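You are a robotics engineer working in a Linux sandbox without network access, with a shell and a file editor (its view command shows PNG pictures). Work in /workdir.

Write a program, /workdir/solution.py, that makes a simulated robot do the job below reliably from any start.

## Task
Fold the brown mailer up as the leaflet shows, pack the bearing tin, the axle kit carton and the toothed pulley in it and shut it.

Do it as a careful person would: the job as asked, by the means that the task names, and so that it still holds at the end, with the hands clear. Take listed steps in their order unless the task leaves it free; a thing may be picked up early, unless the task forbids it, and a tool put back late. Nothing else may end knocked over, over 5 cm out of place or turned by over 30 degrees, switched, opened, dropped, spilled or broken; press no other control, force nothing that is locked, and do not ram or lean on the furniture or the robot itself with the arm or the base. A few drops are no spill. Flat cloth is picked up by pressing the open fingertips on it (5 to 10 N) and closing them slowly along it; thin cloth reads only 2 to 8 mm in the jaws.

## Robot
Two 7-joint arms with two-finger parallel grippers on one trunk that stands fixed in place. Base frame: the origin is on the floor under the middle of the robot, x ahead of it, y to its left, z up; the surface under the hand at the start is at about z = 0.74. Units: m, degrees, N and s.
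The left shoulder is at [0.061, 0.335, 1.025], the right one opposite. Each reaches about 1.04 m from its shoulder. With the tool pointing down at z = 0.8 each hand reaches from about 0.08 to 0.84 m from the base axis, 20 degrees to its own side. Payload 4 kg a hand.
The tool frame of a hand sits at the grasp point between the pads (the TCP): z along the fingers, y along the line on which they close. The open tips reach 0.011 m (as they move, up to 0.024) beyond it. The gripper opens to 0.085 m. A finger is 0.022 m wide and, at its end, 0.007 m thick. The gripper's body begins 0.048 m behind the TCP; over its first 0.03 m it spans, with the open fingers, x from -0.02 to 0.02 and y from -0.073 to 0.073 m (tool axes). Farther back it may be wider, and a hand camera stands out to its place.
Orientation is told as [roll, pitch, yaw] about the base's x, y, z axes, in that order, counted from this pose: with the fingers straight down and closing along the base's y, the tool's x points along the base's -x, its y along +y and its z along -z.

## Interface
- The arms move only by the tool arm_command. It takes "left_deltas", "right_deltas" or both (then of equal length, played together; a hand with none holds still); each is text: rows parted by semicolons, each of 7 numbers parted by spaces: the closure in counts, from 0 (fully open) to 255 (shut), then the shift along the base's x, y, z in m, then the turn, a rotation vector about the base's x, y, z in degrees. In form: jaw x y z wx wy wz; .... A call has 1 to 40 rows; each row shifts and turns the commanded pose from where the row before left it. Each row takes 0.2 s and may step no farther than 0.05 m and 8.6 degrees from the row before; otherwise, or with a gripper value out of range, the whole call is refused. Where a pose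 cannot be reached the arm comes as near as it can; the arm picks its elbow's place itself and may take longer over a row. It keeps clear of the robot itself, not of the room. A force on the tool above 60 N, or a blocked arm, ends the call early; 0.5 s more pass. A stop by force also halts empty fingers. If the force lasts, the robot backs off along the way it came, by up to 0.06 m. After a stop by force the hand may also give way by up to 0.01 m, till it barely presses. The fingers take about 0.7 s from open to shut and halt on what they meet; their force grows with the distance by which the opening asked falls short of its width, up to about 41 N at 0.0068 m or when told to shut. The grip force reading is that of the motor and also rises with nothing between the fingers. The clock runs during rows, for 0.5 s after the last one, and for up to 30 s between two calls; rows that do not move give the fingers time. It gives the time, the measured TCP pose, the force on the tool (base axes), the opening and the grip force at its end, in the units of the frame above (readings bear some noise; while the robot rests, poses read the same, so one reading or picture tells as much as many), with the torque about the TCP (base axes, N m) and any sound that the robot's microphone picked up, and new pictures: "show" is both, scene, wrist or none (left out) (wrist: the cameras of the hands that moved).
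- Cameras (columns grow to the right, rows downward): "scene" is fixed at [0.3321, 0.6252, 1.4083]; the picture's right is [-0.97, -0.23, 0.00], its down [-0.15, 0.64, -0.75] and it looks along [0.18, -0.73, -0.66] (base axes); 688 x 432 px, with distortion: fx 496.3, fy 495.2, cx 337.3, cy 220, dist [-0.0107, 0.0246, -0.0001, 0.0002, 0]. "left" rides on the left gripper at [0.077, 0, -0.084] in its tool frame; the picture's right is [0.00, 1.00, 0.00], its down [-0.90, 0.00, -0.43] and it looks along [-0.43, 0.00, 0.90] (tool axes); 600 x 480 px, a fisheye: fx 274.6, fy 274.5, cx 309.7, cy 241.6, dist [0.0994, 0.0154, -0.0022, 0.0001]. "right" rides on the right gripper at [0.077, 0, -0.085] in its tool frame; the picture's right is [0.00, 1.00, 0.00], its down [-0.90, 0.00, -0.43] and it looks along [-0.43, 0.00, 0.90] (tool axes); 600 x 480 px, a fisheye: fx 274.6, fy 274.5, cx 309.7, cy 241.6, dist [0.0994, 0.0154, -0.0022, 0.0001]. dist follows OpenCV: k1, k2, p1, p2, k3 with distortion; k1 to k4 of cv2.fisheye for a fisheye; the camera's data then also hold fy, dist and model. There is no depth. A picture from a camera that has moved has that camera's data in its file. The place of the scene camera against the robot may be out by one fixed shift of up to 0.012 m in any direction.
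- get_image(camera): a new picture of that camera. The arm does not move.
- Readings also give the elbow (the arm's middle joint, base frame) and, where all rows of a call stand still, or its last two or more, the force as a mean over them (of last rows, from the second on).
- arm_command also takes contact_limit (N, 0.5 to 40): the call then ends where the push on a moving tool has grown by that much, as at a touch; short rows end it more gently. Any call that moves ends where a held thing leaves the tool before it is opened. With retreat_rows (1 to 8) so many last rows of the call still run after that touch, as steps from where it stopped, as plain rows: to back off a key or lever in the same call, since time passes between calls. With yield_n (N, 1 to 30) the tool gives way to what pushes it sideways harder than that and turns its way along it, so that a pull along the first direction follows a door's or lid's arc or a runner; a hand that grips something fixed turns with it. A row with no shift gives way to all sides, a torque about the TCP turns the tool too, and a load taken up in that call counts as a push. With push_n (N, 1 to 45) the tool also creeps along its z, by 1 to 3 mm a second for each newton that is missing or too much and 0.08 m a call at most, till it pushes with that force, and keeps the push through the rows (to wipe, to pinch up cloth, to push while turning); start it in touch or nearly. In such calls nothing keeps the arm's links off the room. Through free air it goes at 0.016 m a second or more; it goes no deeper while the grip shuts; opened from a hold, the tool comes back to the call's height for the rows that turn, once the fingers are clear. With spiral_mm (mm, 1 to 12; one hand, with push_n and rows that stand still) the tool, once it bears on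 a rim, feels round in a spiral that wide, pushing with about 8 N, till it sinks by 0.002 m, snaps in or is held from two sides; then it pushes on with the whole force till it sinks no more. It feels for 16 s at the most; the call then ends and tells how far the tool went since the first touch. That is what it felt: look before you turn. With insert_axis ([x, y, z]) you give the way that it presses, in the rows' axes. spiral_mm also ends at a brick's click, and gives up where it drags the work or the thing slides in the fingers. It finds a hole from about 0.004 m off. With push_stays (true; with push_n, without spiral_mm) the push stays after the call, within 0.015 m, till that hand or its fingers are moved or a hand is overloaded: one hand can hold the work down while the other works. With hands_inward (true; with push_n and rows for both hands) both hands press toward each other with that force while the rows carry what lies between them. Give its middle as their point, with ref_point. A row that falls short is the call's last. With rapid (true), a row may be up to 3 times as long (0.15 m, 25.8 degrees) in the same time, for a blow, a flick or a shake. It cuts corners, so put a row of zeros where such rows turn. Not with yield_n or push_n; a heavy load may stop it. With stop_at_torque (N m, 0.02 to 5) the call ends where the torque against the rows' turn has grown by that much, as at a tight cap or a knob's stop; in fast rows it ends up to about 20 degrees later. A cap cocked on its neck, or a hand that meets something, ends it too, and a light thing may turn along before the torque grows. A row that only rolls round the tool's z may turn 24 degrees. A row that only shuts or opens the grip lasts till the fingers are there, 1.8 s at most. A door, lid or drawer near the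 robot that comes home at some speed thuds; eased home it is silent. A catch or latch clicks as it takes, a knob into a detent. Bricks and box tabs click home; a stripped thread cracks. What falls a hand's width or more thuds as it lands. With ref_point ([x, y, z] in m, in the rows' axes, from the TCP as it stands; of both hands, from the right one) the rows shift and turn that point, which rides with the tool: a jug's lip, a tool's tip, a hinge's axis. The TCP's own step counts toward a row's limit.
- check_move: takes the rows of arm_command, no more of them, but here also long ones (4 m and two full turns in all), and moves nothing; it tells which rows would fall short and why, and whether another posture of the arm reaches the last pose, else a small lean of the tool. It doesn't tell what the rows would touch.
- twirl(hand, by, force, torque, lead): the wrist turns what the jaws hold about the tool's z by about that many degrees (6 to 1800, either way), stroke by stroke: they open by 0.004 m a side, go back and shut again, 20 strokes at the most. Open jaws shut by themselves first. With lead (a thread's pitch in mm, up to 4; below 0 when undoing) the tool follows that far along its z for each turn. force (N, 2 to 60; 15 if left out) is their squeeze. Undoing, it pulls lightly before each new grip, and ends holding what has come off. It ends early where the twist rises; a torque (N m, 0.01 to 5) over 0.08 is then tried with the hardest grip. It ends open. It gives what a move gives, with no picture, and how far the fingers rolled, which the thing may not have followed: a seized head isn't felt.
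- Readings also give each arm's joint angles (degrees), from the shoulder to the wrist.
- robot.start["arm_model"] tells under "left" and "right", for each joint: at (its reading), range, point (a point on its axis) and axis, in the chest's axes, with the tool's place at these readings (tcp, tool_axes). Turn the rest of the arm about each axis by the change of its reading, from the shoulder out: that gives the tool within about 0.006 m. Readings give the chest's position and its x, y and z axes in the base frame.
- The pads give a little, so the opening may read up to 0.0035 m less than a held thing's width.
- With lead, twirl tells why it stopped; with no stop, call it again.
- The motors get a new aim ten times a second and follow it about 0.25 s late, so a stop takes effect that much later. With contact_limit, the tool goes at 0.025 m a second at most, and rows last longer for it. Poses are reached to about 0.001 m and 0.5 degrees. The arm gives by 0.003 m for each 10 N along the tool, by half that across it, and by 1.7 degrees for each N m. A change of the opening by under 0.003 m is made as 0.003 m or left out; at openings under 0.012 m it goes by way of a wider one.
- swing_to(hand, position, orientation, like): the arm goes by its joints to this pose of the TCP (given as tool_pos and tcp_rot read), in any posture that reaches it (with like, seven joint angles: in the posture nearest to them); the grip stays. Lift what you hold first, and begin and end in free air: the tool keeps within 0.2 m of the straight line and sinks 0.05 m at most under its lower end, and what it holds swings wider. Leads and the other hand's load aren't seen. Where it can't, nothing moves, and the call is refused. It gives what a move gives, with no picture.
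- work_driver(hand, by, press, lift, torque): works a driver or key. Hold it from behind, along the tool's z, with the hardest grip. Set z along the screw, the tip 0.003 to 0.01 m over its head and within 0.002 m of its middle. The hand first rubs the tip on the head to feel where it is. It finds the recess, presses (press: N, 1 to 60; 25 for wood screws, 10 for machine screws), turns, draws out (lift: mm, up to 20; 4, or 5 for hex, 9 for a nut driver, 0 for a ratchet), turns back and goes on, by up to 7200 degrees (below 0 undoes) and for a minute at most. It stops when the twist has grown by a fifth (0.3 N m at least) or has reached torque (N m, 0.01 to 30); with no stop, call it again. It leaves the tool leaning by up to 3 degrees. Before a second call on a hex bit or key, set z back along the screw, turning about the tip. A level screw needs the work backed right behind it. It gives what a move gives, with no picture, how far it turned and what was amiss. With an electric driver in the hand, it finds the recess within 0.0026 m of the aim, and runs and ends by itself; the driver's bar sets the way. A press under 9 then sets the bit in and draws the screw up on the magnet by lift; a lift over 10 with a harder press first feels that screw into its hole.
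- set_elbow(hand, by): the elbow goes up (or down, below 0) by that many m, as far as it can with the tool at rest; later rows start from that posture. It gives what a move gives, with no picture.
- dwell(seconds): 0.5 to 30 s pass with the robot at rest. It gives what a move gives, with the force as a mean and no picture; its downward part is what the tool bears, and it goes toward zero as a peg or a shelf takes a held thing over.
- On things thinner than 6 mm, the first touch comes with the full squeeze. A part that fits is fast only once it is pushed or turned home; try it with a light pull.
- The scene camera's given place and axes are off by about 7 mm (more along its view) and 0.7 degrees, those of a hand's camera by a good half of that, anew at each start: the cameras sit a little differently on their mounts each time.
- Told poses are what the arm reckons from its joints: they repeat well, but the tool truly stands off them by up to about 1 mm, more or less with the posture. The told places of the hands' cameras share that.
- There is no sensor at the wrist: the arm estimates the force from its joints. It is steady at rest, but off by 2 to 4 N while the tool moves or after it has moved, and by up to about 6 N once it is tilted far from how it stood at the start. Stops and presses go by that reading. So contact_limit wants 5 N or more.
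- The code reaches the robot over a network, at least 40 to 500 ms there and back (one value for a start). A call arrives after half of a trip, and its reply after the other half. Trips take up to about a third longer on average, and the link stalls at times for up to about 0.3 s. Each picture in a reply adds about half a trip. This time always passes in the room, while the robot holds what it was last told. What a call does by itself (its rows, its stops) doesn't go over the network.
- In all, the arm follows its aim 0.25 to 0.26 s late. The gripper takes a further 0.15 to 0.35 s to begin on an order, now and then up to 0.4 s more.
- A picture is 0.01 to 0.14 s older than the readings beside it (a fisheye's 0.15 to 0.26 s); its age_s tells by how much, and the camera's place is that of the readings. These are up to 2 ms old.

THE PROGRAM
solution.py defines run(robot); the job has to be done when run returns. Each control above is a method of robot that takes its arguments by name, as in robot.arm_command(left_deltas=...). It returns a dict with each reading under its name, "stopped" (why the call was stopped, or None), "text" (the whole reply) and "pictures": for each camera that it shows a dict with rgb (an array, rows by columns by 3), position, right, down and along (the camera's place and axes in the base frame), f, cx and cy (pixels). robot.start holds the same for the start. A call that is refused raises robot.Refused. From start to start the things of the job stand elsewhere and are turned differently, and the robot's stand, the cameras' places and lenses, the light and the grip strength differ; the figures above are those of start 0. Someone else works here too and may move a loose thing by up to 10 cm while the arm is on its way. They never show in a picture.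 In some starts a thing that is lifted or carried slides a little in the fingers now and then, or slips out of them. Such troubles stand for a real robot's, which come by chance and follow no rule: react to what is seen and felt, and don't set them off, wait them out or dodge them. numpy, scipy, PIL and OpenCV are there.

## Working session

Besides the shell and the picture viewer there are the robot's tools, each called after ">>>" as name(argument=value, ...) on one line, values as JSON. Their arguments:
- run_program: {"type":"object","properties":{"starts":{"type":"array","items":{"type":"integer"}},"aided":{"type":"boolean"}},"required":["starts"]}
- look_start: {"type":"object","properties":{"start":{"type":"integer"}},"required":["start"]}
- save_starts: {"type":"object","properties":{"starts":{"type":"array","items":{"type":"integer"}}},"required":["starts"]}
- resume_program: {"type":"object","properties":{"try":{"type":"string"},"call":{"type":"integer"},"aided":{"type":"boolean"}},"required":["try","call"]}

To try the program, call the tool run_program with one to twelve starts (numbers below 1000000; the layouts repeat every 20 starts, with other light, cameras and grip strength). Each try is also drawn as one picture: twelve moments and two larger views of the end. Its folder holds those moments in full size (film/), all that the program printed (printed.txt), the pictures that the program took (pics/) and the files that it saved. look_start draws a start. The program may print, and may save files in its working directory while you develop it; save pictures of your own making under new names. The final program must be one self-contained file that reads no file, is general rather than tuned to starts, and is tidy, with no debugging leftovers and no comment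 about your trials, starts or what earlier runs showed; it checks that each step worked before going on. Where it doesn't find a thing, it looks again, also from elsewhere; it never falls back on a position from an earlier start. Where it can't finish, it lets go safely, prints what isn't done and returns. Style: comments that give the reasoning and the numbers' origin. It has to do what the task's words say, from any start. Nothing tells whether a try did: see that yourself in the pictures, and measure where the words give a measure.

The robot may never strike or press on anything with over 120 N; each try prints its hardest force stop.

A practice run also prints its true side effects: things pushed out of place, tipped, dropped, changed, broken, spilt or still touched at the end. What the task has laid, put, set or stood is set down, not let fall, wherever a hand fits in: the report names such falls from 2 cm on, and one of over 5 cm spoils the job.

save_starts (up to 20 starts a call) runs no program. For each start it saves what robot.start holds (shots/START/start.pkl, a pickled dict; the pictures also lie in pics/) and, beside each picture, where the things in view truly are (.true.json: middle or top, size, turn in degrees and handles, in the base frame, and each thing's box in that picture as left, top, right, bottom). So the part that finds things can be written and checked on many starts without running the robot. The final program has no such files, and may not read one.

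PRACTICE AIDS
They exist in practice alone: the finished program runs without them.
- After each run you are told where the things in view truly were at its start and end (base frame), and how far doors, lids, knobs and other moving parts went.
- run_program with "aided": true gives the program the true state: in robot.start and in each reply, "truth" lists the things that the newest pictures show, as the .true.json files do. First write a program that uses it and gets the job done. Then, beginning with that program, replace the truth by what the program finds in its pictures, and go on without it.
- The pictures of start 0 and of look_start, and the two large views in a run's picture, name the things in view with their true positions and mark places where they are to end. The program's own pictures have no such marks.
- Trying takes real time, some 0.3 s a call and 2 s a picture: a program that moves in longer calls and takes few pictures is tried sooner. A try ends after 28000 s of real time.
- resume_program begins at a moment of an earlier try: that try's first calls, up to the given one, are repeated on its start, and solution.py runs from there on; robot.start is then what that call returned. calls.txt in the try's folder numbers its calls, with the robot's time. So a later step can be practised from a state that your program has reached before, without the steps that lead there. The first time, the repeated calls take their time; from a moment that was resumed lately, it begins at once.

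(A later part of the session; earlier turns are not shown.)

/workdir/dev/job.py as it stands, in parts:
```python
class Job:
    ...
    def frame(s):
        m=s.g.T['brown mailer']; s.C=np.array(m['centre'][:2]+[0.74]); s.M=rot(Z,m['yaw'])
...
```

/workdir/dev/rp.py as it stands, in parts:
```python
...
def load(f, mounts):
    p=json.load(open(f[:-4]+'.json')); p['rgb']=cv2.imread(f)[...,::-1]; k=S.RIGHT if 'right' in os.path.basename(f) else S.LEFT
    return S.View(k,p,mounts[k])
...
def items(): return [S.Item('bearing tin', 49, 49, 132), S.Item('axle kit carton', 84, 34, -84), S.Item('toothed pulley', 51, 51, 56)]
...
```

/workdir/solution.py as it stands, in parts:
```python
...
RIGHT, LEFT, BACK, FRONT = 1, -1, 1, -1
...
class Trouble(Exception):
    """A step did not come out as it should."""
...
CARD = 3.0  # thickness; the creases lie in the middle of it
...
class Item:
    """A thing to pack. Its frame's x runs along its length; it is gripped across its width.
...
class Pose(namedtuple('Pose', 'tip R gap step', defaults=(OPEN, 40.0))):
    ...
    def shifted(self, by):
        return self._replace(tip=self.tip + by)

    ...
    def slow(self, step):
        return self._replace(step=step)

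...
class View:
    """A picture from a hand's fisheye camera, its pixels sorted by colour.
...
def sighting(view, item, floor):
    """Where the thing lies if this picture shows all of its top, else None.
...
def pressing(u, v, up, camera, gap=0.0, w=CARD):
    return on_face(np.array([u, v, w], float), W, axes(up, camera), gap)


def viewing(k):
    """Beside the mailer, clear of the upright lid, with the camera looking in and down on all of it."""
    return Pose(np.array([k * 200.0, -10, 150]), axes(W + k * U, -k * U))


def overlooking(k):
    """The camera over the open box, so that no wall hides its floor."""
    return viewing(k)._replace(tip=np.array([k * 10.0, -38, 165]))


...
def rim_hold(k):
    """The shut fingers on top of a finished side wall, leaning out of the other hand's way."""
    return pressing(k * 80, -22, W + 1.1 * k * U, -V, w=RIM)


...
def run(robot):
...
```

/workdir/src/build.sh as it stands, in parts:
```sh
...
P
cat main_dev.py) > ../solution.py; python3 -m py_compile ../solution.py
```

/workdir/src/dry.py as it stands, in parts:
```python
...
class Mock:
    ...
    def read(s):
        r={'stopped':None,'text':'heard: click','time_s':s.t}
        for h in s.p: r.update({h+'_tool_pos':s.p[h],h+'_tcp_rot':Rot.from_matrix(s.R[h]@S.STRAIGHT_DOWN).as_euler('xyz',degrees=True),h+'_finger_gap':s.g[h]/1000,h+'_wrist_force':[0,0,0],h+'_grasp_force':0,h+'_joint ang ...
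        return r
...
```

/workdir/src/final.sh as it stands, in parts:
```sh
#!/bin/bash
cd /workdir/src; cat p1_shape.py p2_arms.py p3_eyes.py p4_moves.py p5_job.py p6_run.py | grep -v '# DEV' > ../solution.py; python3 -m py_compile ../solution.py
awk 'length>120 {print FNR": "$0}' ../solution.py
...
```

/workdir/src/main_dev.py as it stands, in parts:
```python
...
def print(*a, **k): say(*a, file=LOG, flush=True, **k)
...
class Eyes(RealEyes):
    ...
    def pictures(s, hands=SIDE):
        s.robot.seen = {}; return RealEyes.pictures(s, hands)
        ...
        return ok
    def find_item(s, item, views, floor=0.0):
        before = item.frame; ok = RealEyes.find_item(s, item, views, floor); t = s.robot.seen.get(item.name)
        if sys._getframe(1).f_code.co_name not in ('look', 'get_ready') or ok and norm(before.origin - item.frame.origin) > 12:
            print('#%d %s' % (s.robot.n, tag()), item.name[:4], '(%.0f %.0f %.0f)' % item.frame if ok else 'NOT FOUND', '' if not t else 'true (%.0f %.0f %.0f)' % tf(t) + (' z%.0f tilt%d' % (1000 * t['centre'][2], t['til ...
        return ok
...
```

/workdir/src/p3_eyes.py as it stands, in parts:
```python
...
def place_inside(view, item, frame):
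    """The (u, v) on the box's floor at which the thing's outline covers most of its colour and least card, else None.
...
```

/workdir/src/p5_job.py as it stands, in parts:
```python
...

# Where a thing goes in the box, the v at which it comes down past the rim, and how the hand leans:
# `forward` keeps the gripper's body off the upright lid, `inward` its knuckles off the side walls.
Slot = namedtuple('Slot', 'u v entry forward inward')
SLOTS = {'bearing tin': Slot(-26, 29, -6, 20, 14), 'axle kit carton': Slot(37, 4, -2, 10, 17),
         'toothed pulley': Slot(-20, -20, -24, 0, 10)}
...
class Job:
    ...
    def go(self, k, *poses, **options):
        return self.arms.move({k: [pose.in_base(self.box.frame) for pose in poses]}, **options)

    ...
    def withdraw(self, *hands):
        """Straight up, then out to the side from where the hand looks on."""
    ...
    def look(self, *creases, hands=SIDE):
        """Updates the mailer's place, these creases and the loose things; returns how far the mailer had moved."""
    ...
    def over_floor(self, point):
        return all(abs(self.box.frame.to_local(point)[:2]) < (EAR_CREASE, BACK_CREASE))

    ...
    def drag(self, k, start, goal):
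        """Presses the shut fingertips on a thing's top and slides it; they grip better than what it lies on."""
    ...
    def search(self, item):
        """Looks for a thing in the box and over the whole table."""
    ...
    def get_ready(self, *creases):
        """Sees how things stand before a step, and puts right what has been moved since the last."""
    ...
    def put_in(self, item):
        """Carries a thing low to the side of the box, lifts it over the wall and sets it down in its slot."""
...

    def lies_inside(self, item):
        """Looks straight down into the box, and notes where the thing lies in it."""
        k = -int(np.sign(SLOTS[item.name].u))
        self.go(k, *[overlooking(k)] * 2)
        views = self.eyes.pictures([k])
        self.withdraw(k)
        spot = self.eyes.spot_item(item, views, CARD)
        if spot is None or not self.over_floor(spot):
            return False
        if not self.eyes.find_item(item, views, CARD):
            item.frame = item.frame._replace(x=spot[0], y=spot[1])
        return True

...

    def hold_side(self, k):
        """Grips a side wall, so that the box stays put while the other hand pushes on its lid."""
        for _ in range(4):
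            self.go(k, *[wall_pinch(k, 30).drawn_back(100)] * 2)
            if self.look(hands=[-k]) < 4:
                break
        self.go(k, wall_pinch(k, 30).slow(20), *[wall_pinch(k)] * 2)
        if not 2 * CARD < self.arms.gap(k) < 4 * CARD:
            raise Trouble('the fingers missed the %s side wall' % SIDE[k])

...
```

```bash
cd /workdir/src; python3 - <<'P'
p='p5_job.py'; s=open(p).read()
old=s[s.index("    def lies_inside(self, item):"):s.index("    def hold_side(self, k):")]
new='''    def look_inside(self, item):
        """Looks straight down on that thing's slot; returns the (u, v) of each thing that lies in the box."""
        k = -int(np.sign(SLOTS[item.name].u))
        self.look()
        self.go(k, *[overlooking(k)] * 2)
        view, = self.eyes.pictures([k])
        self.withdraw(k)
        places = {thing: place_inside(view, thing, self.box.frame) for thing in self.items}
        print('inside', *places.values())  # DEV
        return {thing: place for thing, place in places.items() if place is not None}

    def slide_to_slot(self, item, u, v):
        slot, k = SLOTS[item.name], LEFT if u > 0 else RIGHT
        hold = rim_hold(-k)  # else the box slides along
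        self.go(-k, viewing(-k)._replace(R=hold.R), hold.shifted(50 * W), hold.shifted(10 * W),
                hold.shifted(-5 * W).slow(4))
        up = W - U * (u + slot.u) / 250 - V * (max(v, slot.v) + 20) / 115  # leaning away from wall and lid
        start = pressing(u, v, up, -V, w=CARD + item.height)
        self.drag(k, start, start.tip + (slot.u - u) * U + (slot.v - v) * V)
        self.withdraw(-k)

    def pack(self, item):
        self.get_ready()
        for _ in range(5):
            if not self.over_floor(item.frame.origin):
                self.put_in(item)
            places = self.look_inside(item)
            if item in places:
                break
            self.search(item)
        else:
            raise Trouble('the %s did not get into the box' % item.name)
        item.packed = True
        # A thing that slid in the fingers, or was pushed by the next one, may not lie in its slot.
        for _ in range(3):
            astray = [thing for thing, place in places.items() if not SLOTS[thing.name].holds(*place)]
            if not astray:
                return
            self.slide_to_slot(astray[0], *places[astray[0]])
            places = self.look_inside(astray[0])

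'''
s=s.replace(old,new)
old=s[s.index("# Where a thing goes in the box"):s.index("SLOTS = {")]
new='''
class Slot(namedtuple('Slot', 'u v entry forward inward')):
    """Where a thing goes in the box, the v at which it comes down past the rim, and how the hand leans.

    `forward` keeps the gripper's body off the upright lid, `inward` its knuckles off the side walls.
    """

    def holds(self, u, v):
        """There is least room in front, where the next thing or the tuck flap comes down 6 mm away."""
        return abs(u - self.u) < 11 and -5.5 < v - self.v < 10


'''
s=s.replace(old,new); open(p,'w').write(s)
p='main_dev.py'; s=open(p).read()
s=s.replace("def find_item(s, item, views, floor=0.0):","def find_item(s, item, views):").replace("RealEyes.find_item(s, item, views, floor)","RealEyes.find_item(s, item, views)"); open(p,'w').write(s)
P
./final.sh; grep -n "floor" ../solution.py | cut -c1-140; sed -n '/^TOUR/,/^SIDE_SHAPES/p' ../solution.py
```

```text
unused def run
1773 ../solution.py
447:        """Finds card against the table between these x; beyond, the floor and the leaflet's drawings are brown too."""
599:    """The (u, v) on the box's floor at which the thing's outline covers most of its colour and least card, else None.
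606:    floor = np.moveaxis(np.mgrid[-80:81, -56:57, :1], 0, -1)[:, :, 0] + (CARD + item.height) * W
607:    seen = np.float32(view.sample(verdict, frame.to_base(floor)))
615:    return floor[scores > scores.max() - 0.01].mean(0)[:2] if scores.max() > 0.2 else None
745:    """The camera over the open box, so that no wall hides its floor."""
1107:    def over_floor(self, point):
1196:        if self.over_floor(item.frame.origin):
1562:        # The thing is tilted with the hand; its lower edge is to end 1 mm over the floor.
1604:            if not self.over_floor(item.frame.origin):
TOUR = ((460, 230, 200, 90, 40), (500, 200, 260, 178, 0), (450, 270, 280, 10, 0), (480, 370, 250, 90, 30),
        (560, 230, 260, 90, 30), (400, 340, 280, 140, 0))


class Slot(namedtuple('Slot', 'u v entry forward inward')):
    """Where a thing goes in the box, the v at which it comes down past the rim, and how the hand leans.

    `forward` keeps the gripper's body off the upright lid, `inward` its knuckles off the side walls.
    """

    def holds(self, u, v):
        """There is least room in front, where the next thing or the tuck flap comes down 6 mm away."""
        return abs(u - self.u) < 11 and -5.5 < v - self.v < 10


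SLOTS = {'bearing tin': Slot(-26, 29, -6, 20, 14), 'axle kit carton': Slot(37, 4, -2, 10, 17),
         'toothed pulley': Slot(-20, -20, -24, 0, 10)}

# Outer wall, wall top and inner wall as a side flap may be met: flat, sprung back from each stage of the roll, rolled.
SIDE_SHAPES = ((0, 0, 0), (22, 5, 5), (46, 8, 5), (48, 42, 15), (50, 45, 55), (90, 90, 90))
```

```bash
cd /workdir; cp solution.py src/final_051.py; cat > /tmp/t2.py <<'P'
import sys,glob,json,os,importlib.util,numpy as np,cv2
from multiprocessing import Pool
def mod(f):
    spec=importlib.util.spec_from_file_location('s',f); S=importlib.util.module_from_spec(spec); spec.loader.exec_module(S); return S
A,B=mod('src/final_050.py'),mod('src/final_051.py')
def do(run):
    fs=[f for f in sorted(glob.glob(run+'/pics/*.png')) if 'scene' not in f]; n=np.zeros(4,int); odd=[]
    for f in fs[2:16]+fs[16:-25:4]:
        p=json.load(open(f[:-4]+'.json')); p['rgb']=cv2.imread(f)[...,::-1]
        it=A.Item('c',84,34,-84)
        a=A.sighting(A.View(1,p,np.zeros(6)),it,0); b=B.sighting(B.View(1,p,np.zeros(6)),it)
        n[(a is not None)+2*(b is not None)]+=1
        if a and (not b or np.hypot(a.x-b.x,a.y-b.y)>2) or b and not a: odd.append('%s %s>%s'%(f[-13:-4],a and '%.0f,%.0f'%a[:2],b and '%.0f,%.0f'%b[:2]))
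    return run[5:],n,odd
with Pool(2) as p:
    for r in p.imap(do,sys.argv[1:]): print(*r,flush=True)
P
OMP_NUM_THREADS=1 python3 /tmp/t2.py runs/050_start* runs/043_start* runs/048_start*
```

```text
050_start72 [25  0  0 10] []
050_start73 [31  0  0  3] []
050_start74 [27  0  0  8] []
050_start75 [28  0  0  7] []
050_start76 [25  0  1  9] ['018_right None>492,-279']
050_start77 [28  0  0  7] []
050_start78 [29  0  0  8] []
050_start79 [32  0  0  4] []
050_start80 [32  0  0  4] []
050_start81 [39  0  0  6] []
050_start82 [26  0  0  9] []
050_start83 [30  0  0  8] []
043_start56 [26  0  0  6] []
043_start57 [25  0  0  6] []
043_start58 [24  0  0  7] []
043_start59 [28  0  0  4] []
043_start60 [30  0  0  3] []
043_start61 [26  0  0  6] []
043_start62 [26  0  0  6] []
043_start63 [24  0  1  8] ['013_right None>469,-222']
048_start64 [28  0  0 12] []
048_start65 [27  0  0 12] []
048_start66 [33  0  0  5] []
048_start67 [30  0  0 13] []
048_start68 [69  0  0  6] []
048_start69 [32  0  0  7] []
048_start70 [27  0  0 12] []
048_start71 [36  0  0  2] []
```

>>> run_program(starts=[84,85,86,87,88,89,90,91,92,93,94,95], aided=false)

```text
start 84: the program ran to its end; ended at 929 s after 348 calls; force stops 0; side effects: none; picture: runs/051_start84/film.png
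truly, at the start (base frame, m): brown mailer middle [0.435, 0.016, 0.741], turned -5.0 degrees; bearing tin middle [0.354, 0.375, 0.748], turned -66.0 degrees; brown mailer inside top [0.435, 0.02, 0.743], turned -5.0 degrees; axle kit carton middle [0.318, -0.217, 0.748], turned 109.0 degrees; toothed pulley middle [0.406, -0.261, 0.748], turned -117.0 degrees; brown mailer right lid wing middle [0.552, 0.187, 0.741], turned to 0.0 degrees (shut 90.0, open 0.0); brown mailer lid middle [0.45, 0.196, 0.741], turned to -0.0 degrees (shut 90.0, open 0.0); brown mailer tuck flap middle [0.456, 0.281, 0.741], turned to -0.0 degrees (shut 90.0, open 0.0); brown mailer back wall middle [0.442, 0.107, 0.741], turned to -0.0 degrees (shut 90.0, open 0.0); brown mailer right back ear middle [0.552, 0.096, 0.741], turned to 0.0 degrees (shut 90.0, open 0.0); brown mailer left lid wing middle [0.347, 0.204, 0.741], turned to 0.0 degrees (shut 90.0, open 0.0); brown mailer right front ear middle [0.538, -0.083, 0.741], turned to -0.0 degrees (shut 90.0, open 0.0); brown mailer left back ear middle [0.333, 0.114, 0.741], turned to 0.0 degrees (shut 90.0, open 0.0); brown mailer front wall middle [0.428, -0.075, 0.741], turned to 0.0 degrees (shut 90.0, open 0.0); brown mailer right outer wall middle [0.558, 0.006, 0.741], turned to -0.0 degrees (shut 90.0, open 0.0); brown mailer right wall top middle [0.595, 0.003, 0.741], turned to 0.0 degrees (shut 90.0, open 0.0)
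truly, at the end (base frame, m): brown mailer left wall top middle [0.47, 0.073, 0.81], turned to 91.6 degrees (shut 90.0, open 0.0); brown mailer right wall top middle [0.473, -0.097, 0.811], turned to 89.3 degrees (shut 90.0, open 0.0); brown mailer left outer wall middle [0.47, 0.076, 0.776], turned to 89.6 degrees (shut 90.0, open 0.0); brown mailer left inner wall middle [0.47, 0.069, 0.776], turned to 87.8 degrees (shut 90.0, open 0.0); brown mailer left lid wing middle [0.472, 0.064, 0.783], turned to 92.6 degrees (shut 90.0, open 0.0); brown mailer right outer wall middle [0.473, -0.101, 0.776], turned to 89.6 degrees (shut 90.0, open 0.0); brown mailer right lid wing middle [0.475, -0.088, 0.783], turned to 91.4 degrees (shut 90.0, open 0.0); brown mailer right inner wall middle [0.473, -0.093, 0.777], turned to 90.1 degrees (shut 90.0, open 0.0); brown mailer lid middle [0.472, -0.012, 0.808], turned to 91.5 degrees (shut 90.0, open 0.0); brown mailer front wall middle [0.415, -0.013, 0.776], turned to 89.4 degrees (shut 90.0, open 0.0); brown mailer back wall middle [0.528, -0.011, 0.776], turned to 90.9 degrees (shut 90.0, open 0.0); mailer leaflet middle [0.832, 0.111, 0.873], turned -100.0 degrees
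truly, parts that move: brown mailer right lid wing turns from 90 (shut) to 0 (open) degrees: 0 at the start, 0 to 154.3 on the way, 91.4 at the end; brown mailer lid turns from 90 (shut) to 0 (open) degrees: -0 at the start, -0.9 to 91.5 on the way, 91.5 at the end; brown mailer tuck flap turns from 90 (shut) to 0 (open) degrees: -0 at the start, -0.4 to 119.7 on the way, 88.1 at the end; brown mailer back wall turns from 90 (shut) to 0 (open) degrees: -0 at the start, -0 to 144.7 on the way, 90.9 at the end; brown mailer right back ear turns from 90 (shut) to 0 (open) degrees: 0 at the start, -25.4 to 158.6 on the way, 89.5 at the end; brown mailer left lid wing turns from 90 (shut) to 0 (open) degrees: 0 at the start, 0 to 156.1 on the way, 92.6 at the end; brown mailer right front ear turns from 90 (shut) to 0 (open) degrees: -0 at the start, -25.6 to 163.8 on the way, 89.5 at the end; brown mailer left back ear turns from 90 (shut) to 0 (open) degrees: 0 at the start, -19.4 to 164.8 on the way, 90 at the end
The mailer is folded, packed and shut.

start 85: the program ran to its end; ended at 883 s after 376 calls; force stops 0; side effects: none; picture: runs/051_start85/film.png
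truly, at the start (base frame, m): brown mailer middle [0.524, 0.109, 0.741], turned -156.0 degrees; bearing tin middle [0.456, 0.397, 0.748], turned -64.0 degrees; brown mailer inside top [0.526, 0.105, 0.743], turned -156.0 degrees; axle kit carton middle [0.396, -0.254, 0.748], turned 134.0 degrees; toothed pulley middle [0.505, -0.194, 0.748], turned -82.0 degrees; brown mailer right lid wing middle [0.504, -0.098, 0.741], turned to 0.0 degrees (shut 90.0, open 0.0); brown mailer tuck flap middle [0.633, -0.134, 0.741], turned to -0.0 degrees (shut 90.0, open 0.0); brown mailer left front ear middle [0.588, 0.236, 0.741], turned to -0.0 degrees (shut 90.0, open 0.0); brown mailer lid middle [0.598, -0.056, 0.741], turned to -0.0 degrees (shut 90.0, open 0.0); brown mailer front wall middle [0.487, 0.192, 0.741], turned to 0.0 degrees (shut 90.0, open 0.0); brown mailer right back ear middle [0.46, -0.018, 0.741], turned to 0.0 degrees (shut 90.0, open 0.0); brown mailer back wall middle [0.562, 0.026, 0.741], turned to -0.0 degrees (shut 90.0, open 0.0); brown mailer left outer wall middle [0.637, 0.159, 0.741], turned to -0.0 degrees (shut 90.0, open 0.0); brown mailer right front ear middle [0.387, 0.146, 0.741], turned to -0.0 degrees (shut 90.0, open 0.0); brown mailer left wall top middle [0.671, 0.175, 0.741], turned to 0.0 degrees (shut 90.0, open 0.0); brown mailer left lid wing middle [0.692, -0.014, 0.741], turned to 0.0 degrees (shut 90.0, open 0.0)
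truly, at the end (base frame, m): brown mailer left wall top middle [0.476, 0.077, 0.81], turned to 90.5 degrees (shut 90.0, open 0.0); brown mailer right wall top middle [0.471, -0.094, 0.81], turned to 91.0 degrees (shut 90.0, open 0.0); brown mailer left outer wall middle [0.476, 0.08, 0.776], turned to 89.6 degrees (shut 90.0, open 0.0); brown mailer left inner wall middle [0.475, 0.073, 0.776], turned to 88.9 degrees (shut 90.0, open 0.0); brown mailer right outer wall middle [0.471, -0.097, 0.776], turned to 89.6 degrees (shut 90.0, open 0.0); brown mailer left lid wing middle [0.477, 0.067, 0.783], turned to 93.6 degrees (shut 90.0, open 0.0); brown mailer right inner wall middle [0.471, -0.09, 0.776], turned to 88.5 degrees (shut 90.0, open 0.0); brown mailer right lid wing middle [0.473, -0.084, 0.783], turned to 92.9 degrees (shut 90.0, open 0.0); brown mailer lid middle [0.474, -0.008, 0.808], turned to 91.5 degrees (shut 90.0, open 0.0); brown mailer front wall middle [0.417, -0.007, 0.776], turned to 89.4 degrees (shut 90.0, open 0.0); brown mailer back wall middle [0.529, -0.01, 0.776], turned to 90.9 degrees (shut 90.0, open 0.0)
truly, parts that move: brown mailer right lid wing turns from 90 (shut) to 0 (open) degrees: 0 at the start, 0 to 156.9 on the way, 92.9 at the end; brown mailer tuck flap turns from 90 (shut) to 0 (open) degrees: -0 at the start, -0.7 to 119 on the way, 88.1 at the end; brown mailer left front ear turns from 90 (shut) to 0 (open) degrees: -0 at the start, -18.7 to 166.9 on the way, 89.8 at the end; brown mailer lid turns from 90 (shut) to 0 (open) degrees: -0 at the start, -1 to 91.5 on the way, 91.5 at the end; brown mailer front wall turns from 90 (shut) to 0 (open) degrees: 0 at the start, 0 to 144.7 on the way, 89.4 at the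 end; brown mailer right back ear turns from 90 (shut) to 0 (open) degrees: 0 at the start, -26.1 to 158.1 on the way, 89.5 at the end; brown mailer back wall turns from 90 (shut) to 0 (open) degrees: -0 at the start, -0 to 144.9 on the way, 90.9 at the end; brown mailer left outer wall turns from 90 (shut) to 0 (open) degrees: -0 at the start, -2 to 90.4 on the way, 89.6 at the end
The mailer is folded, packed and shut.

start 86: the program ran to its end; ended at 934 s after 341 calls; force stops 0; side effects: none; picture: runs/051_start86/film.png
truly, at the start (base frame, m): brown mailer middle [0.514, -0.091, 0.741], turned -119.0 degrees; bearing tin middle [0.473, 0.263, 0.748], turned -96.0 degrees; brown mailer inside top [0.517, -0.093, 0.743], turned -119.0 degrees; axle kit carton middle [0.485, -0.393, 0.748], turned 66.0 degrees; toothed pulley middle [0.585, -0.37, 0.748], turned -58.0 degrees; brown mailer left front ear middle [0.489, 0.049, 0.741], turned to -0.0 degrees (shut 90.0, open 0.0); brown mailer left wall top middle [0.592, 0.049, 0.741], turned to 0.0 degrees (shut 90.0, open 0.0); brown mailer right back ear middle [0.538, -0.231, 0.741], turned to 0.0 degrees (shut 90.0, open 0.0); brown mailer left outer wall middle [0.574, 0.016, 0.741], turned to -0.0 degrees (shut 90.0, open 0.0); brown mailer left inner wall middle [0.611, 0.082, 0.741], turned to 0.0 degrees (shut 90.0, open 0.0); brown mailer right lid wing middle [0.621, -0.269, 0.741], turned to 0.0 degrees (shut 90.0, open 0.0); brown mailer right inner wall middle [0.417, -0.264, 0.741], turned to 0.0 degrees (shut 90.0, open 0.0); brown mailer right wall top middle [0.435, -0.231, 0.741], turned to 0.0 degrees (shut 90.0, open 0.0); brown mailer right outer wall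 middle [0.453, -0.198, 0.741], turned to -0.0 degrees (shut 90.0, open 0.0); brown mailer left back ear middle [0.646, -0.039, 0.741], turned to 0.0 degrees (shut 90.0, open 0.0); brown mailer front wall middle [0.434, -0.047, 0.741], turned to 0.0 degrees (shut 90.0, open 0.0)
truly, at the end (base frame, m): brown mailer right wall top middle [0.473, -0.09, 0.81], turned to 90.5 degrees (shut 90.0, open 0.0); brown mailer left wall top middle [0.473, 0.08, 0.81], turned to 93.6 degrees (shut 90.0, open 0.0); brown mailer right outer wall middle [0.473, -0.094, 0.776], turned to 89.6 degrees (shut 90.0, open 0.0); brown mailer right inner wall middle [0.473, -0.087, 0.776], turned to 88.9 degrees (shut 90.0, open 0.0); brown mailer right lid wing middle [0.475, -0.081, 0.783], turned to 92.3 degrees (shut 90.0, open 0.0); brown mailer left outer wall middle [0.473, 0.083, 0.776], turned to 89.6 degrees (shut 90.0, open 0.0); brown mailer left lid wing middle [0.474, 0.071, 0.783], turned to 92.3 degrees (shut 90.0, open 0.0); brown mailer left inner wall middle [0.473, 0.076, 0.776], turned to 85.8 degrees (shut 90.0, open 0.0); brown mailer lid middle [0.473, -0.005, 0.808], turned to 91.5 degrees (shut 90.0, open 0.0); brown mailer front wall middle [0.416, -0.005, 0.776], turned to 89.4 degrees (shut 90.0, open 0.0); brown mailer back wall middle [0.529, -0.005, 0.776], turned to 90.9 degrees (shut 90.0, open 0.0)
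truly, parts that move: brown mailer left front ear turns from 90 (shut) to 0 (open) degrees: -0 at the start, -17 to 166.1 on the way, 90 at the end; brown mailer left wall top turns from 90 (shut) to 0 (open) degrees: 0 at the start, -0.3 to 98.8 on the way, 93.6 at the end; brown mailer right back ear turns from 90 (shut) to 0 (open) degrees: 0 at the start, -25.6 to 158.7 on the way, 89.5 at the end; brown mailer left outer wall turns from 90 (shut) to 0 (open) degrees: -0 at the start, -3.3 to 90.4 on the way, 89.6 at the end; brown mailer left inner wall turns from 90 (shut) to 0 (open) degrees: 0 at the start, 0 to 108.8 on the way, 85.8 at the end; brown mailer right lid wing turns from 90 (shut) to 0 (open) degrees: 0 at the start, 0 to 155.7 on the way, 92.3 at the end; brown mailer right inner wall turns from 90 (shut) to 0 (open) degrees: 0 at the start, 0 to 111.2 on the way, 88.9 at the end; brown mailer right wall top turns from 90 (shut) to 0 (open) degrees: 0 at the start, -0.3 to 92.5 on the way, 90.5 at the end
The mailer is folded, packed and shut.

start 87: the program ran to its end; ended at 927 s after 368 calls; force stops 0; side effects: none; picture: runs/051_start87/film.png
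truly, at the start (base frame, m): brown mailer middle [0.452, 0.142, 0.741], turned -68.0 degrees; bearing tin middle [0.41, 0.399, 0.748], turned -59.0 degrees; brown mailer inside top [0.456, 0.144, 0.743], turned -68.0 degrees; axle kit carton middle [0.356, -0.185, 0.748], turned -6.0 degrees; toothed pulley middle [0.479, -0.206, 0.748], turned -67.0 degrees; brown mailer right inner wall middle [0.526, -0.041, 0.741], turned to 0.0 degrees (shut 90.0, open 0.0); brown mailer right wall top middle [0.512, -0.007, 0.741], turned to 0.0 degrees (shut 90.0, open 0.0); brown mailer right outer wall middle [0.498, 0.028, 0.741], turned to -0.0 degrees (shut 90.0, open 0.0); brown mailer right front ear middle [0.41, 0.007, 0.741], turned to -0.0 degrees (shut 90.0, open 0.0); brown mailer left lid wing middle [0.581, 0.305, 0.741], turned to 0.0 degrees (shut 90.0, open 0.0); brown mailer left back ear middle [0.494, 0.278, 0.741], turned to 0.0 degrees (shut 90.0, open 0.0); brown mailer right back ear middle [0.576, 0.074, 0.741], turned to 0.0 degrees (shut 90.0, open 0.0); brown mailer left inner wall middle [0.378, 0.326, 0.741], turned to 0.0 degrees (shut 90.0, open 0.0); brown mailer left wall top middle [0.392, 0.291, 0.741], turned to 0.0 degrees (shut 90.0, open 0.0); brown mailer left outer wall middle [0.406, 0.256, 0.741], turned to 0.0 degrees (shut 90.0, open 0.0); brown mailer lid middle [0.619, 0.21, 0.741], turned to -0.0 degrees (shut 90.0, open 0.0)
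truly, at the end (base frame, m): brown mailer left wall top middle [0.476, 0.078, 0.81], turned to 90.8 degrees (shut 90.0, open 0.0); brown mailer right wall top middle [0.473, -0.092, 0.811], turned to 89.7 degrees (shut 90.0, open 0.0); brown mailer left outer wall middle [0.477, 0.082, 0.776], turned to 89.6 degrees (shut 90.0, open 0.0); brown mailer left inner wall middle [0.476, 0.075, 0.776], turned to 88.6 degrees (shut 90.0, open 0.0); brown mailer left lid wing middle [0.478, 0.069, 0.783], turned to 92.6 degrees (shut 90.0, open 0.0); brown mailer right outer wall middle [0.473, -0.095, 0.776], turned to 89.6 degrees (shut 90.0, open 0.0); brown mailer right inner wall middle [0.473, -0.088, 0.777], turned to 89.7 degrees (shut 90.0, open 0.0); brown mailer right lid wing middle [0.475, -0.083, 0.783], turned to 92.5 degrees (shut 90.0, open 0.0); brown mailer lid middle [0.475, -0.007, 0.808], turned to 91.5 degrees (shut 90.0, open 0.0); brown mailer front wall middle [0.418, -0.006, 0.776], turned to 89.4 degrees (shut 90.0, open 0.0); brown mailer back wall middle [0.531, -0.008, 0.776], turned to 90.9 degrees (shut 90.0, open 0.0); mailer leaflet middle [0.859, 0.152, 0.873], turned -87.0 degrees
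truly, parts that move: brown mailer right inner wall turns from 90 (shut) to 0 (open) degrees: 0 at the start, 0 to 111.5 on the way, 89.7 at the end; brown mailer right wall top turns from 90 (shut) to 0 (open) degrees: 0 at the start, -0.3 to 91.7 on the way, 89.7 at the end; brown mailer right outer wall turns from 90 (shut) to 0 (open) degrees: -0 at the start, -0 to 90.5 on the way, 89.6 at the end; brown mailer right front ear turns from 90 (shut) to 0 (open) degrees: -0 at the start, -25.3 to 163.7 on the way, 89.5 at the end; brown mailer left lid wing turns from 90 (shut) to 0 (open) degrees: 0 at the start, 0 to 155.9 on the way, 92.6 at the end; brown mailer left back ear turns from 90 (shut) to 0 (open) degrees: 0 at the start, -19.2 to 161.4 on the way, 89.5 at the end; brown mailer right back ear turns from 90 (shut) to 0 (open) degrees: 0 at the start, -25.9 to 159.5 on the way, 89.5 at the end; brown mailer left inner wall turns from 90 (shut) to 0 (open) degrees: 0 at the start, 0 to 108.6 on the way, 88.6 at the end
The mailer is folded, packed and shut.

start 88: the program ran to its end; ended at 908 s after 357 calls; force stops 0; side effects: none; picture: runs/051_start88/film.png
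truly, at the start (base frame, m): brown mailer middle [0.401, -0.146, 0.741], turned -42.0 degrees; bearing tin middle [0.325, 0.238, 0.748], turned -79.0 degrees; brown mailer inside top [0.404, -0.143, 0.743], turned -42.0 degrees; axle kit carton middle [0.325, -0.443, 0.748], turned -82.0 degrees; toothed pulley middle [0.426, -0.399, 0.748], turned -69.0 degrees; brown mailer left lid wing middle [0.445, 0.057, 0.741], turned to 0.0 degrees (shut 90.0, open 0.0); brown mailer lid middle [0.521, -0.011, 0.741], turned to -0.0 degrees (shut 90.0, open 0.0); brown mailer left back ear middle [0.379, -0.005, 0.741], turned to 0.0 degrees (shut 90.0, open 0.0); brown mailer back wall middle [0.462, -0.078, 0.741], turned to -0.0 degrees (shut 90.0, open 0.0); brown mailer tuck flap middle [0.579, 0.053, 0.741], turned to -0.0 degrees (shut 90.0, open 0.0); brown mailer right lid wing middle [0.598, -0.08, 0.741], turned to 0.0 degrees (shut 90.0, open 0.0); brown mailer left outer wall middle [0.309, -0.064, 0.741], turned to -0.0 degrees (shut 90.0, open 0.0); brown mailer left wall top middle [0.281, -0.038, 0.741], turned to 0.0 degrees (shut 90.0, open 0.0); brown mailer right back ear middle [0.543, -0.152, 0.741], turned to 0.0 degrees (shut 90.0, open 0.0); brown mailer left inner wall middle [0.253, -0.014, 0.741], turned to 0.0 degrees (shut 90.0, open 0.0); brown mailer right outer wall middle [0.493, -0.228, 0.741], turned to -0.0 degrees (shut 90.0, open 0.0)
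truly, at the end (base frame, m): brown mailer left wall top middle [0.462, 0.074, 0.81], turned to 90.7 degrees (shut 90.0, open 0.0); brown mailer right wall top middle [0.461, -0.096, 0.811], turned to 89.6 degrees (shut 90.0, open 0.0); brown mailer left outer wall middle [0.462, 0.078, 0.776], turned to 89.6 degrees (shut 90.0, open 0.0); brown mailer left inner wall middle [0.462, 0.07, 0.776], turned to 88.7 degrees (shut 90.0, open 0.0); brown mailer left lid wing middle [0.464, 0.065, 0.783], turned to 91.9 degrees (shut 90.0, open 0.0); brown mailer right outer wall middle [0.461, -0.099, 0.776], turned to 89.6 degrees (shut 90.0, open 0.0); brown mailer right lid wing middle [0.463, -0.088, 0.783], turned to 91.0 degrees (shut 90.0, open 0.0); brown mailer right inner wall middle [0.461, -0.092, 0.777], turned to 89.8 degrees (shut 90.0, open 0.0); brown mailer lid middle [0.462, -0.011, 0.808], turned to 91.5 degrees (shut 90.0, open 0.0); brown mailer front wall middle [0.405, -0.011, 0.776], turned to 89.4 degrees (shut 90.0, open 0.0); brown mailer back wall middle [0.518, -0.011, 0.776], turned to 90.9 degrees (shut 90.0, open 0.0); mailer leaflet middle [0.798, -0.191, 0.873], turned -80.0 degrees
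truly, parts that move: brown mailer left lid wing turns from 90 (shut) to 0 (open) degrees: 0 at the start, 0 to 154.9 on the way, 91.9 at the end; brown mailer lid turns from 90 (shut) to 0 (open) degrees: -0 at the start, -1 to 91.5 on the way, 91.5 at the end; brown mailer left back ear turns from 90 (shut) to 0 (open) degrees: 0 at the start, -20.1 to 164.5 on the way, 89.8 at the end; brown mailer back wall turns from 90 (shut) to 0 (open) degrees: -0 at the start, -0 to 145 on the way, 90.9 at the end; brown mailer tuck flap turns from 90 (shut) to 0 (open) degrees: -0 at the start, -1.8 to 118 on the way, 88.1 at the end; brown mailer right lid wing turns from 90 (shut) to 0 (open) degrees: 0 at the start, 0 to 153.9 on the way, 91 at the end; brown mailer left outer wall turns from 90 (shut) to 0 (open) degrees: -0 at the start, -1.1 to 90.4 on the way, 89.6 at the end; brown mailer left wall top turns from 90 (shut) to 0 (open) degrees: 0 at the start, -0.4 to 98.6 on the way, 90.7 at the end
Beginning a step again: the mailer does not look as it should.
The mailer is folded, packed and shut.

start 89: the program ran to its end; ended at 884 s after 349 calls; force stops 0; side effects: none; picture: runs/051_start89/film.png
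truly, at the start (base frame, m): brown mailer middle [0.447, -0.094, 0.741], turned -58.0 degrees; bearing tin middle [0.447, 0.2, 0.748], turned -105.0 degrees; brown mailer inside top [0.45, -0.092, 0.743], turned -58.0 degrees; axle kit carton middle [0.441, -0.357, 0.748], turned 47.0 degrees; toothed pulley middle [0.527, -0.395, 0.748], turned -79.0 degrees; brown mailer right inner wall middle [0.553, -0.262, 0.741], turned to 0.0 degrees (shut 90.0, open 0.0); brown mailer right wall top middle [0.533, -0.23, 0.741], turned to 0.0 degrees (shut 90.0, open 0.0); brown mailer right front ear middle [0.43, -0.235, 0.741], turned to -0.0 degrees (shut 90.0, open 0.0); brown mailer lid middle [0.599, 0.002, 0.741], turned to -0.0 degrees (shut 90.0, open 0.0); brown mailer back wall middle [0.524, -0.046, 0.741], turned to -0.0 degrees (shut 90.0, open 0.0); brown mailer right outer wall middle [0.513, -0.198, 0.741], turned to -0.0 degrees (shut 90.0, open 0.0); brown mailer left lid wing middle [0.544, 0.089, 0.741], turned to 0.0 degrees (shut 90.0, open 0.0); brown mailer left back ear middle [0.463, 0.047, 0.741], turned to 0.0 degrees (shut 90.0, open 0.0); brown mailer tuck flap middle [0.671, 0.048, 0.741], turned to -0.0 degrees (shut 90.0, open 0.0); brown mailer right lid wing middle [0.654, -0.084, 0.741], turned to 0.0 degrees (shut 90.0, open 0.0); brown mailer right back ear middle [0.581, -0.139, 0.741], turned to 0.0 degrees (shut 90.0, open 0.0)
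truly, at the end (base frame, m): brown mailer left wall top middle [0.474, 0.078, 0.81], turned to 90.5 degrees (shut 90.0, open 0.0); brown mailer right wall top middle [0.467, -0.093, 0.811], turned to 90.3 degrees (shut 90.0, open 0.0); brown mailer left outer wall middle [0.474, 0.081, 0.776], turned to 89.6 degrees (shut 90.0, open 0.0); brown mailer right outer wall middle [0.467, -0.096, 0.776], turned to 89.6 degrees (shut 90.0, open 0.0); brown mailer left inner wall middle [0.474, 0.074, 0.776], turned to 89.0 degrees (shut 90.0, open 0.0); brown mailer left lid wing middle [0.475, 0.068, 0.783], turned to 93.6 degrees (shut 90.0, open 0.0); brown mailer right lid wing middle [0.47, -0.084, 0.783], turned to 91.6 degrees (shut 90.0, open 0.0); brown mailer right inner wall middle [0.468, -0.089, 0.777], turned to 89.2 degrees (shut 90.0, open 0.0); brown mailer lid middle [0.471, -0.008, 0.808], turned to 91.5 degrees (shut 90.0, open 0.0); brown mailer tuck flap middle [0.417, -0.006, 0.775], turned to 88.1 degrees (shut 90.0, open 0.0); brown mailer front wall middle [0.414, -0.005, 0.776], turned to 89.4 degrees (shut 90.0, open 0.0); brown mailer back wall middle [0.527, -0.01, 0.776], turned to 90.9 degrees (shut 90.0, open 0.0)
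truly, parts that move: brown mailer right inner wall turns from 90 (shut) to 0 (open) degrees: 0 at the start, 0 to 112.3 on the way, 89.2 at the end; brown mailer right wall top turns from 90 (shut) to 0 (open) degrees: 0 at the start, -0.3 to 91.9 on the way, 90.3 at the end; brown mailer right front ear turns from 90 (shut) to 0 (open) degrees: -0 at the start, -25.3 to 164.9 on the way, 89.5 at the end; brown mailer lid turns from 90 (shut) to 0 (open) degrees: -0 at the start, -1.3 to 91.5 on the way, 91.5 at the end; brown mailer back wall turns from 90 (shut) to 0 (open) degrees: -0 at the start, -0.1 to 144.7 on the way, 90.9 at the end; brown mailer right outer wall turns from 90 (shut) to 0 (open) degrees: -0 at the start, -0 to 90.5 on the way, 89.6 at the end; brown mailer left lid wing turns from 90 (shut) to 0 (open) degrees: 0 at the start, 0 to 157.6 on the way, 93.6 at the end; brown mailer left back ear turns from 90 (shut) to 0 (open) degrees: 0 at the start, -19.5 to 164.7 on the way, 89.8 at the end
The mailer is folded, packed and shut.

start 90: the program ran to its end; ended at 916 s after 349 calls; force stops 0; side effects: none; picture: runs/051_start90/film.png
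truly, at the start (base frame, m): brown mailer middle [0.463, 0.014, 0.741], turned -86.0 degrees; bearing tin middle [0.413, 0.363, 0.748], turned -91.0 degrees; brown mailer inside top [0.467, 0.015, 0.743], turned -86.0 degrees; axle kit carton middle [0.435, -0.304, 0.748], turned -79.0 degrees; toothed pulley middle [0.547, -0.26, 0.748], turned -85.0 degrees; brown mailer right inner wall middle [0.477, -0.183, 0.741], turned to 0.0 degrees (shut 90.0, open 0.0); brown mailer right wall top middle [0.474, -0.146, 0.741], turned to 0.0 degrees (shut 90.0, open 0.0); brown mailer right outer wall middle [0.472, -0.108, 0.741], turned to -0.0 degrees (shut 90.0, open 0.0); brown mailer left outer wall middle [0.454, 0.137, 0.741], turned to -0.0 degrees (shut 90.0, open 0.0); brown mailer left wall top middle [0.451, 0.175, 0.741], turned to 0.0 degrees (shut 90.0, open 0.0); brown mailer left front ear middle [0.365, 0.117, 0.741], turned to -0.0 degrees (shut 90.0, open 0.0); brown mailer right back ear middle [0.56, -0.089, 0.741], turned to 0.0 degrees (shut 90.0, open 0.0); brown mailer left inner wall middle [0.448, 0.212, 0.741], turned to 0.0 degrees (shut 90.0, open 0.0); brown mailer left back ear middle [0.544, 0.131, 0.741], turned to 0.0 degrees (shut 90.0, open 0.0); brown mailer front wall middle [0.372, 0.008, 0.741], turned to 0.0 degrees (shut 90.0, open 0.0); brown mailer right front ear middle [0.381, -0.102, 0.741], turned to -0.0 degrees (shut 90.0, open 0.0)
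truly, at the end (base frame, m): brown mailer left wall top middle [0.475, 0.069, 0.81], turned to 93.6 degrees (shut 90.0, open 0.0); brown mailer right wall top middle [0.477, -0.101, 0.811], turned to 89.7 degrees (shut 90.0, open 0.0); brown mailer left outer wall middle [0.475, 0.073, 0.776], turned to 89.6 degrees (shut 90.0, open 0.0); brown mailer left inner wall middle [0.475, 0.065, 0.776], turned to 85.8 degrees (shut 90.0, open 0.0); brown mailer left lid wing middle [0.476, 0.06, 0.783], turned to 92.8 degrees (shut 90.0, open 0.0); brown mailer right outer wall middle [0.477, -0.104, 0.776], turned to 89.6 degrees (shut 90.0, open 0.0); brown mailer right inner wall middle [0.477, -0.097, 0.777], turned to 89.7 degrees (shut 90.0, open 0.0); brown mailer right lid wing middle [0.478, -0.092, 0.783], turned to 92.2 degrees (shut 90.0, open 0.0); brown mailer lid middle [0.476, -0.016, 0.808], turned to 91.5 degrees (shut 90.0, open 0.0); brown mailer front wall middle [0.419, -0.017, 0.776], turned to 89.4 degrees (shut 90.0, open 0.0); brown mailer back wall middle [0.532, -0.015, 0.776], turned to 90.9 degrees (shut 90.0, open 0.0)
truly, parts that move: brown mailer right inner wall turns from 90 (shut) to 0 (open) degrees: 0 at the start, 0 to 113.5 on the way, 89.7 at the end; brown mailer right wall top turns from 90 (shut) to 0 (open) degrees: 0 at the start, -0.3 to 91.8 on the way, 89.7 at the end; brown mailer right outer wall turns from 90 (shut) to 0 (open) degrees: -0 at the start, -0 to 90.3 on the way, 89.6 at the end; brown mailer left outer wall turns from 90 (shut) to 0 (open) degrees: -0 at the start, -0 to 90.4 on the way, 89.6 at the end; brown mailer left wall top turns from 90 (shut) to 0 (open) degrees: 0 at the start, -0.5 to 99 on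 the way, 93.6 at the end; brown mailer left front ear turns from 90 (shut) to 0 (open) degrees: -0 at the start, -19.4 to 169.6 on the way, 89.7 at the end; brown mailer right back ear turns from 90 (shut) to 0 (open) degrees: 0 at the start, -25.8 to 157.8 on the way, 89.5 at the end; brown mailer left inner wall turns from 90 (shut) to 0 (open) degrees: 0 at the start, 0 to 109.5 on the way, 85.8 at the end
The mailer is folded, packed and shut.

start 91: the program ran to its end; ended at 934 s after 369 calls; force stops 0; side effects: none; picture: runs/051_start91/film.png
truly, at the start (base frame, m): brown mailer middle [0.405, -0.031, 0.741], turned -112.0 degrees; bearing tin middle [0.331, 0.245, 0.748], turned -93.0 degrees; brown mailer inside top [0.409, -0.032, 0.743], turned -112.0 degrees; axle kit carton middle [0.298, -0.382, 0.748], turned -22.0 degrees; toothed pulley middle [0.4, -0.372, 0.748], turned -92.0 degrees; brown mailer right lid wing middle [0.535, -0.192, 0.741], turned to 0.0 degrees (shut 90.0, open 0.0); brown mailer left outer wall middle [0.45, 0.084, 0.741], turned to -0.0 degrees (shut 90.0, open 0.0); brown mailer right back ear middle [0.448, -0.166, 0.741], turned to 0.0 degrees (shut 90.0, open 0.0); brown mailer left wall top middle [0.464, 0.119, 0.741], turned to 0.0 degrees (shut 90.0, open 0.0); brown mailer left back ear middle [0.529, 0.039, 0.741], turned to 0.0 degrees (shut 90.0, open 0.0); brown mailer left inner wall middle [0.478, 0.154, 0.741], turned to 0.0 degrees (shut 90.0, open 0.0); brown mailer left front ear middle [0.362, 0.105, 0.741], turned to -0.0 degrees (shut 90.0, open 0.0); brown mailer right inner wall middle [0.332, -0.215, 0.741], turned to 0.0 degrees (shut 90.0, open 0.0); brown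 mailer back wall middle [0.49, -0.064, 0.741], turned to -0.0 degrees (shut 90.0, open 0.0); brown mailer right wall top middle [0.346, -0.18, 0.741], turned to 0.0 degrees (shut 90.0, open 0.0); brown mailer front wall middle [0.321, 0.003, 0.741], turned to 0.0 degrees (shut 90.0, open 0.0)
truly, at the end (base frame, m): brown mailer middle [0.46, 0.002, 0.741], turned -93.0 degrees; bearing tin middle [0.491, 0.027, 0.751], turned -172.0 degrees; brown mailer inside top [0.464, 0.002, 0.743], turned -93.0 degrees; axle kit carton middle [0.467, -0.046, 0.751], turned 176.0 degrees; toothed pulley middle [0.442, 0.018, 0.751], turned -12.0 degrees; brown mailer right lid wing middle [0.488, -0.075, 0.866], turned to 93.8 degrees (shut 90.0, open 0.0); brown mailer left lid wing middle [0.497, 0.076, 0.866], turned to 93.7 degrees (shut 90.0, open 0.0); brown mailer right wall top middle [0.455, -0.083, 0.811], turned to 87.3 degrees (shut 90.0, open 0.0); brown mailer left wall top middle [0.465, 0.087, 0.81], turned to 90.4 degrees (shut 90.0, open 0.0); brown mailer right outer wall middle [0.455, -0.086, 0.776], turned to 89.6 degrees (shut 90.0, open 0.0); brown mailer left outer wall middle [0.465, 0.091, 0.776], turned to 89.6 degrees (shut 90.0, open 0.0); brown mailer right inner wall middle [0.455, -0.079, 0.777], turned to 92.1 degrees (shut 90.0, open 0.0); brown mailer right front ear middle [0.424, -0.081, 0.775], turned to 89.5 degrees (shut 90.0, open 0.0); brown mailer left front ear middle [0.434, 0.089, 0.775], turned to 89.5 degrees (shut 90.0, open 0.0); brown mailer left inner wall middle [0.465, 0.084, 0.777], turned to 89.0 degrees (shut 90.0, open 0.0); brown mailer right back ear middle [0.486, -0.084, 0.775], turned to 89.5 degrees (shut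 90.0, open 0.0)
truly, parts that move: brown mailer right lid wing turns from 90 (shut) to 0 (open) degrees: 0 at the start, 0 to 158.4 on the way, 93.8 at the end; brown mailer left outer wall turns from 90 (shut) to 0 (open) degrees: -0 at the start, -2.4 to 90.4 on the way, 89.6 at the end; brown mailer right back ear turns from 90 (shut) to 0 (open) degrees: 0 at the start, -24.6 to 158.4 on the way, 89.5 at the end; brown mailer left wall top turns from 90 (shut) to 0 (open) degrees: 0 at the start, -0.3 to 98.8 on the way, 90.4 at the end; brown mailer left back ear turns from 90 (shut) to 0 (open) degrees: 0 at the start, -18.7 to 165.4 on the way, 89.5 at the end; brown mailer left inner wall turns from 90 (shut) to 0 (open) degrees: 0 at the start, 0 to 108.6 on the way, 89 at the end; brown mailer left front ear turns from 90 (shut) to 0 (open) degrees: -0 at the start, -17.1 to 163.8 on the way, 89.5 at the end; brown mailer right inner wall turns from 90 (shut) to 0 (open) degrees: 0 at the start, 0 to 112 on the way, 92.1 at the end
Beginning a step again: the left lid wing does not stay in.
Beginning a step again: the left lid wing does not stay in.
Beginning a step again: the left lid wing does not stay in.
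Stopped: the left lid wing does not stay in. Not done: fold the left lid wing, shut the lid.

start 92: the program ran to its end; ended at 265 s after 128 calls; force stops 0; side effects: none; picture: runs/051_start92/film.png
truly, at the start (base frame, m): brown mailer middle [0.492, 0.151, 0.741], turned -32.0 degrees; bearing tin middle [0.356, 0.379, 0.748], turned -64.0 degrees; brown mailer inside top [0.494, 0.154, 0.743], turned -32.0 degrees; axle kit carton middle [0.39, -0.207, 0.748], turned -81.0 degrees; toothed pulley middle [0.482, -0.23, 0.748], turned -102.0 degrees; brown mailer right front ear middle [0.538, 0.016, 0.741], turned to -0.0 degrees (shut 90.0, open 0.0); brown mailer left back ear middle [0.446, 0.285, 0.741], turned to 0.0 degrees (shut 90.0, open 0.0); brown mailer back wall middle [0.54, 0.228, 0.741], turned to -0.0 degrees (shut 90.0, open 0.0); brown mailer right wall top middle [0.629, 0.066, 0.741], turned to 0.0 degrees (shut 90.0, open 0.0); brown mailer right inner wall middle [0.66, 0.046, 0.741], turned to 0.0 degrees (shut 90.0, open 0.0); brown mailer right outer wall middle [0.596, 0.086, 0.741], turned to -0.0 degrees (shut 90.0, open 0.0); brown mailer front wall middle [0.444, 0.074, 0.741], turned to 0.0 degrees (shut 90.0, open 0.0); brown mailer left outer wall middle [0.388, 0.216, 0.741], turned to -0.0 degrees (shut 90.0, open 0.0); brown mailer left lid wing middle [0.5, 0.358, 0.741], turned to 0.0 degrees (shut 90.0, open 0.0); brown mailer lid middle [0.587, 0.304, 0.741], turned to -0.0 degrees (shut 90.0, open 0.0); brown mailer left wall top middle [0.356, 0.236, 0.741], turned to 0.0 degrees (shut 90.0, open 0.0)
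truly, at the end (base frame, m): brown mailer middle [0.469, -0.003, 0.741], turned -88.0 degrees; bearing tin middle [0.356, 0.379, 0.748], turned -64.0 degrees; brown mailer inside top [0.473, -0.003, 0.743], turned -88.0 degrees; brown mailer left lid wing middle [0.534, 0.102, 0.865], turned to 0.1 degrees (shut 90.0, open 0.0); brown mailer right lid wing middle [0.542, -0.103, 0.865], turned to 0.1 degrees (shut 90.0, open 0.0); brown mailer left inner wall middle [0.461, 0.195, 0.742], turned to 0.8 degrees (shut 90.0, open 0.0); brown mailer right inner wall middle [0.476, -0.201, 0.742], turned to 0.0 degrees (shut 90.0, open 0.0); brown mailer right wall top middle [0.475, -0.164, 0.742], turned to 0.0 degrees (shut 90.0, open 0.0); brown mailer left wall top middle [0.463, 0.157, 0.742], turned to 0.6 degrees (shut 90.0, open 0.0); brown mailer right back ear middle [0.532, -0.111, 0.775], turned to 1.7 degrees (shut 90.0, open 0.0); brown mailer left back ear middle [0.528, 0.109, 0.774], turned to -8.5 degrees (shut 90.0, open 0.0); brown mailer right outer wall middle [0.473, -0.126, 0.742], turned to 0.0 degrees (shut 90.0, open 0.0); brown mailer left outer wall middle [0.464, 0.12, 0.742], turned to 0.0 degrees (shut 90.0, open 0.0); brown mailer right front ear middle [0.383, -0.117, 0.742], turned to 0.7 degrees (shut 90.0, open 0.0); brown mailer left front ear middle [0.375, 0.103, 0.742], turned to 0.9 degrees (shut 90.0, open 0.0); brown mailer lid middle [0.538, -0.001, 0.865], turned to 0.1 degrees (shut 90.0, open 0.0)
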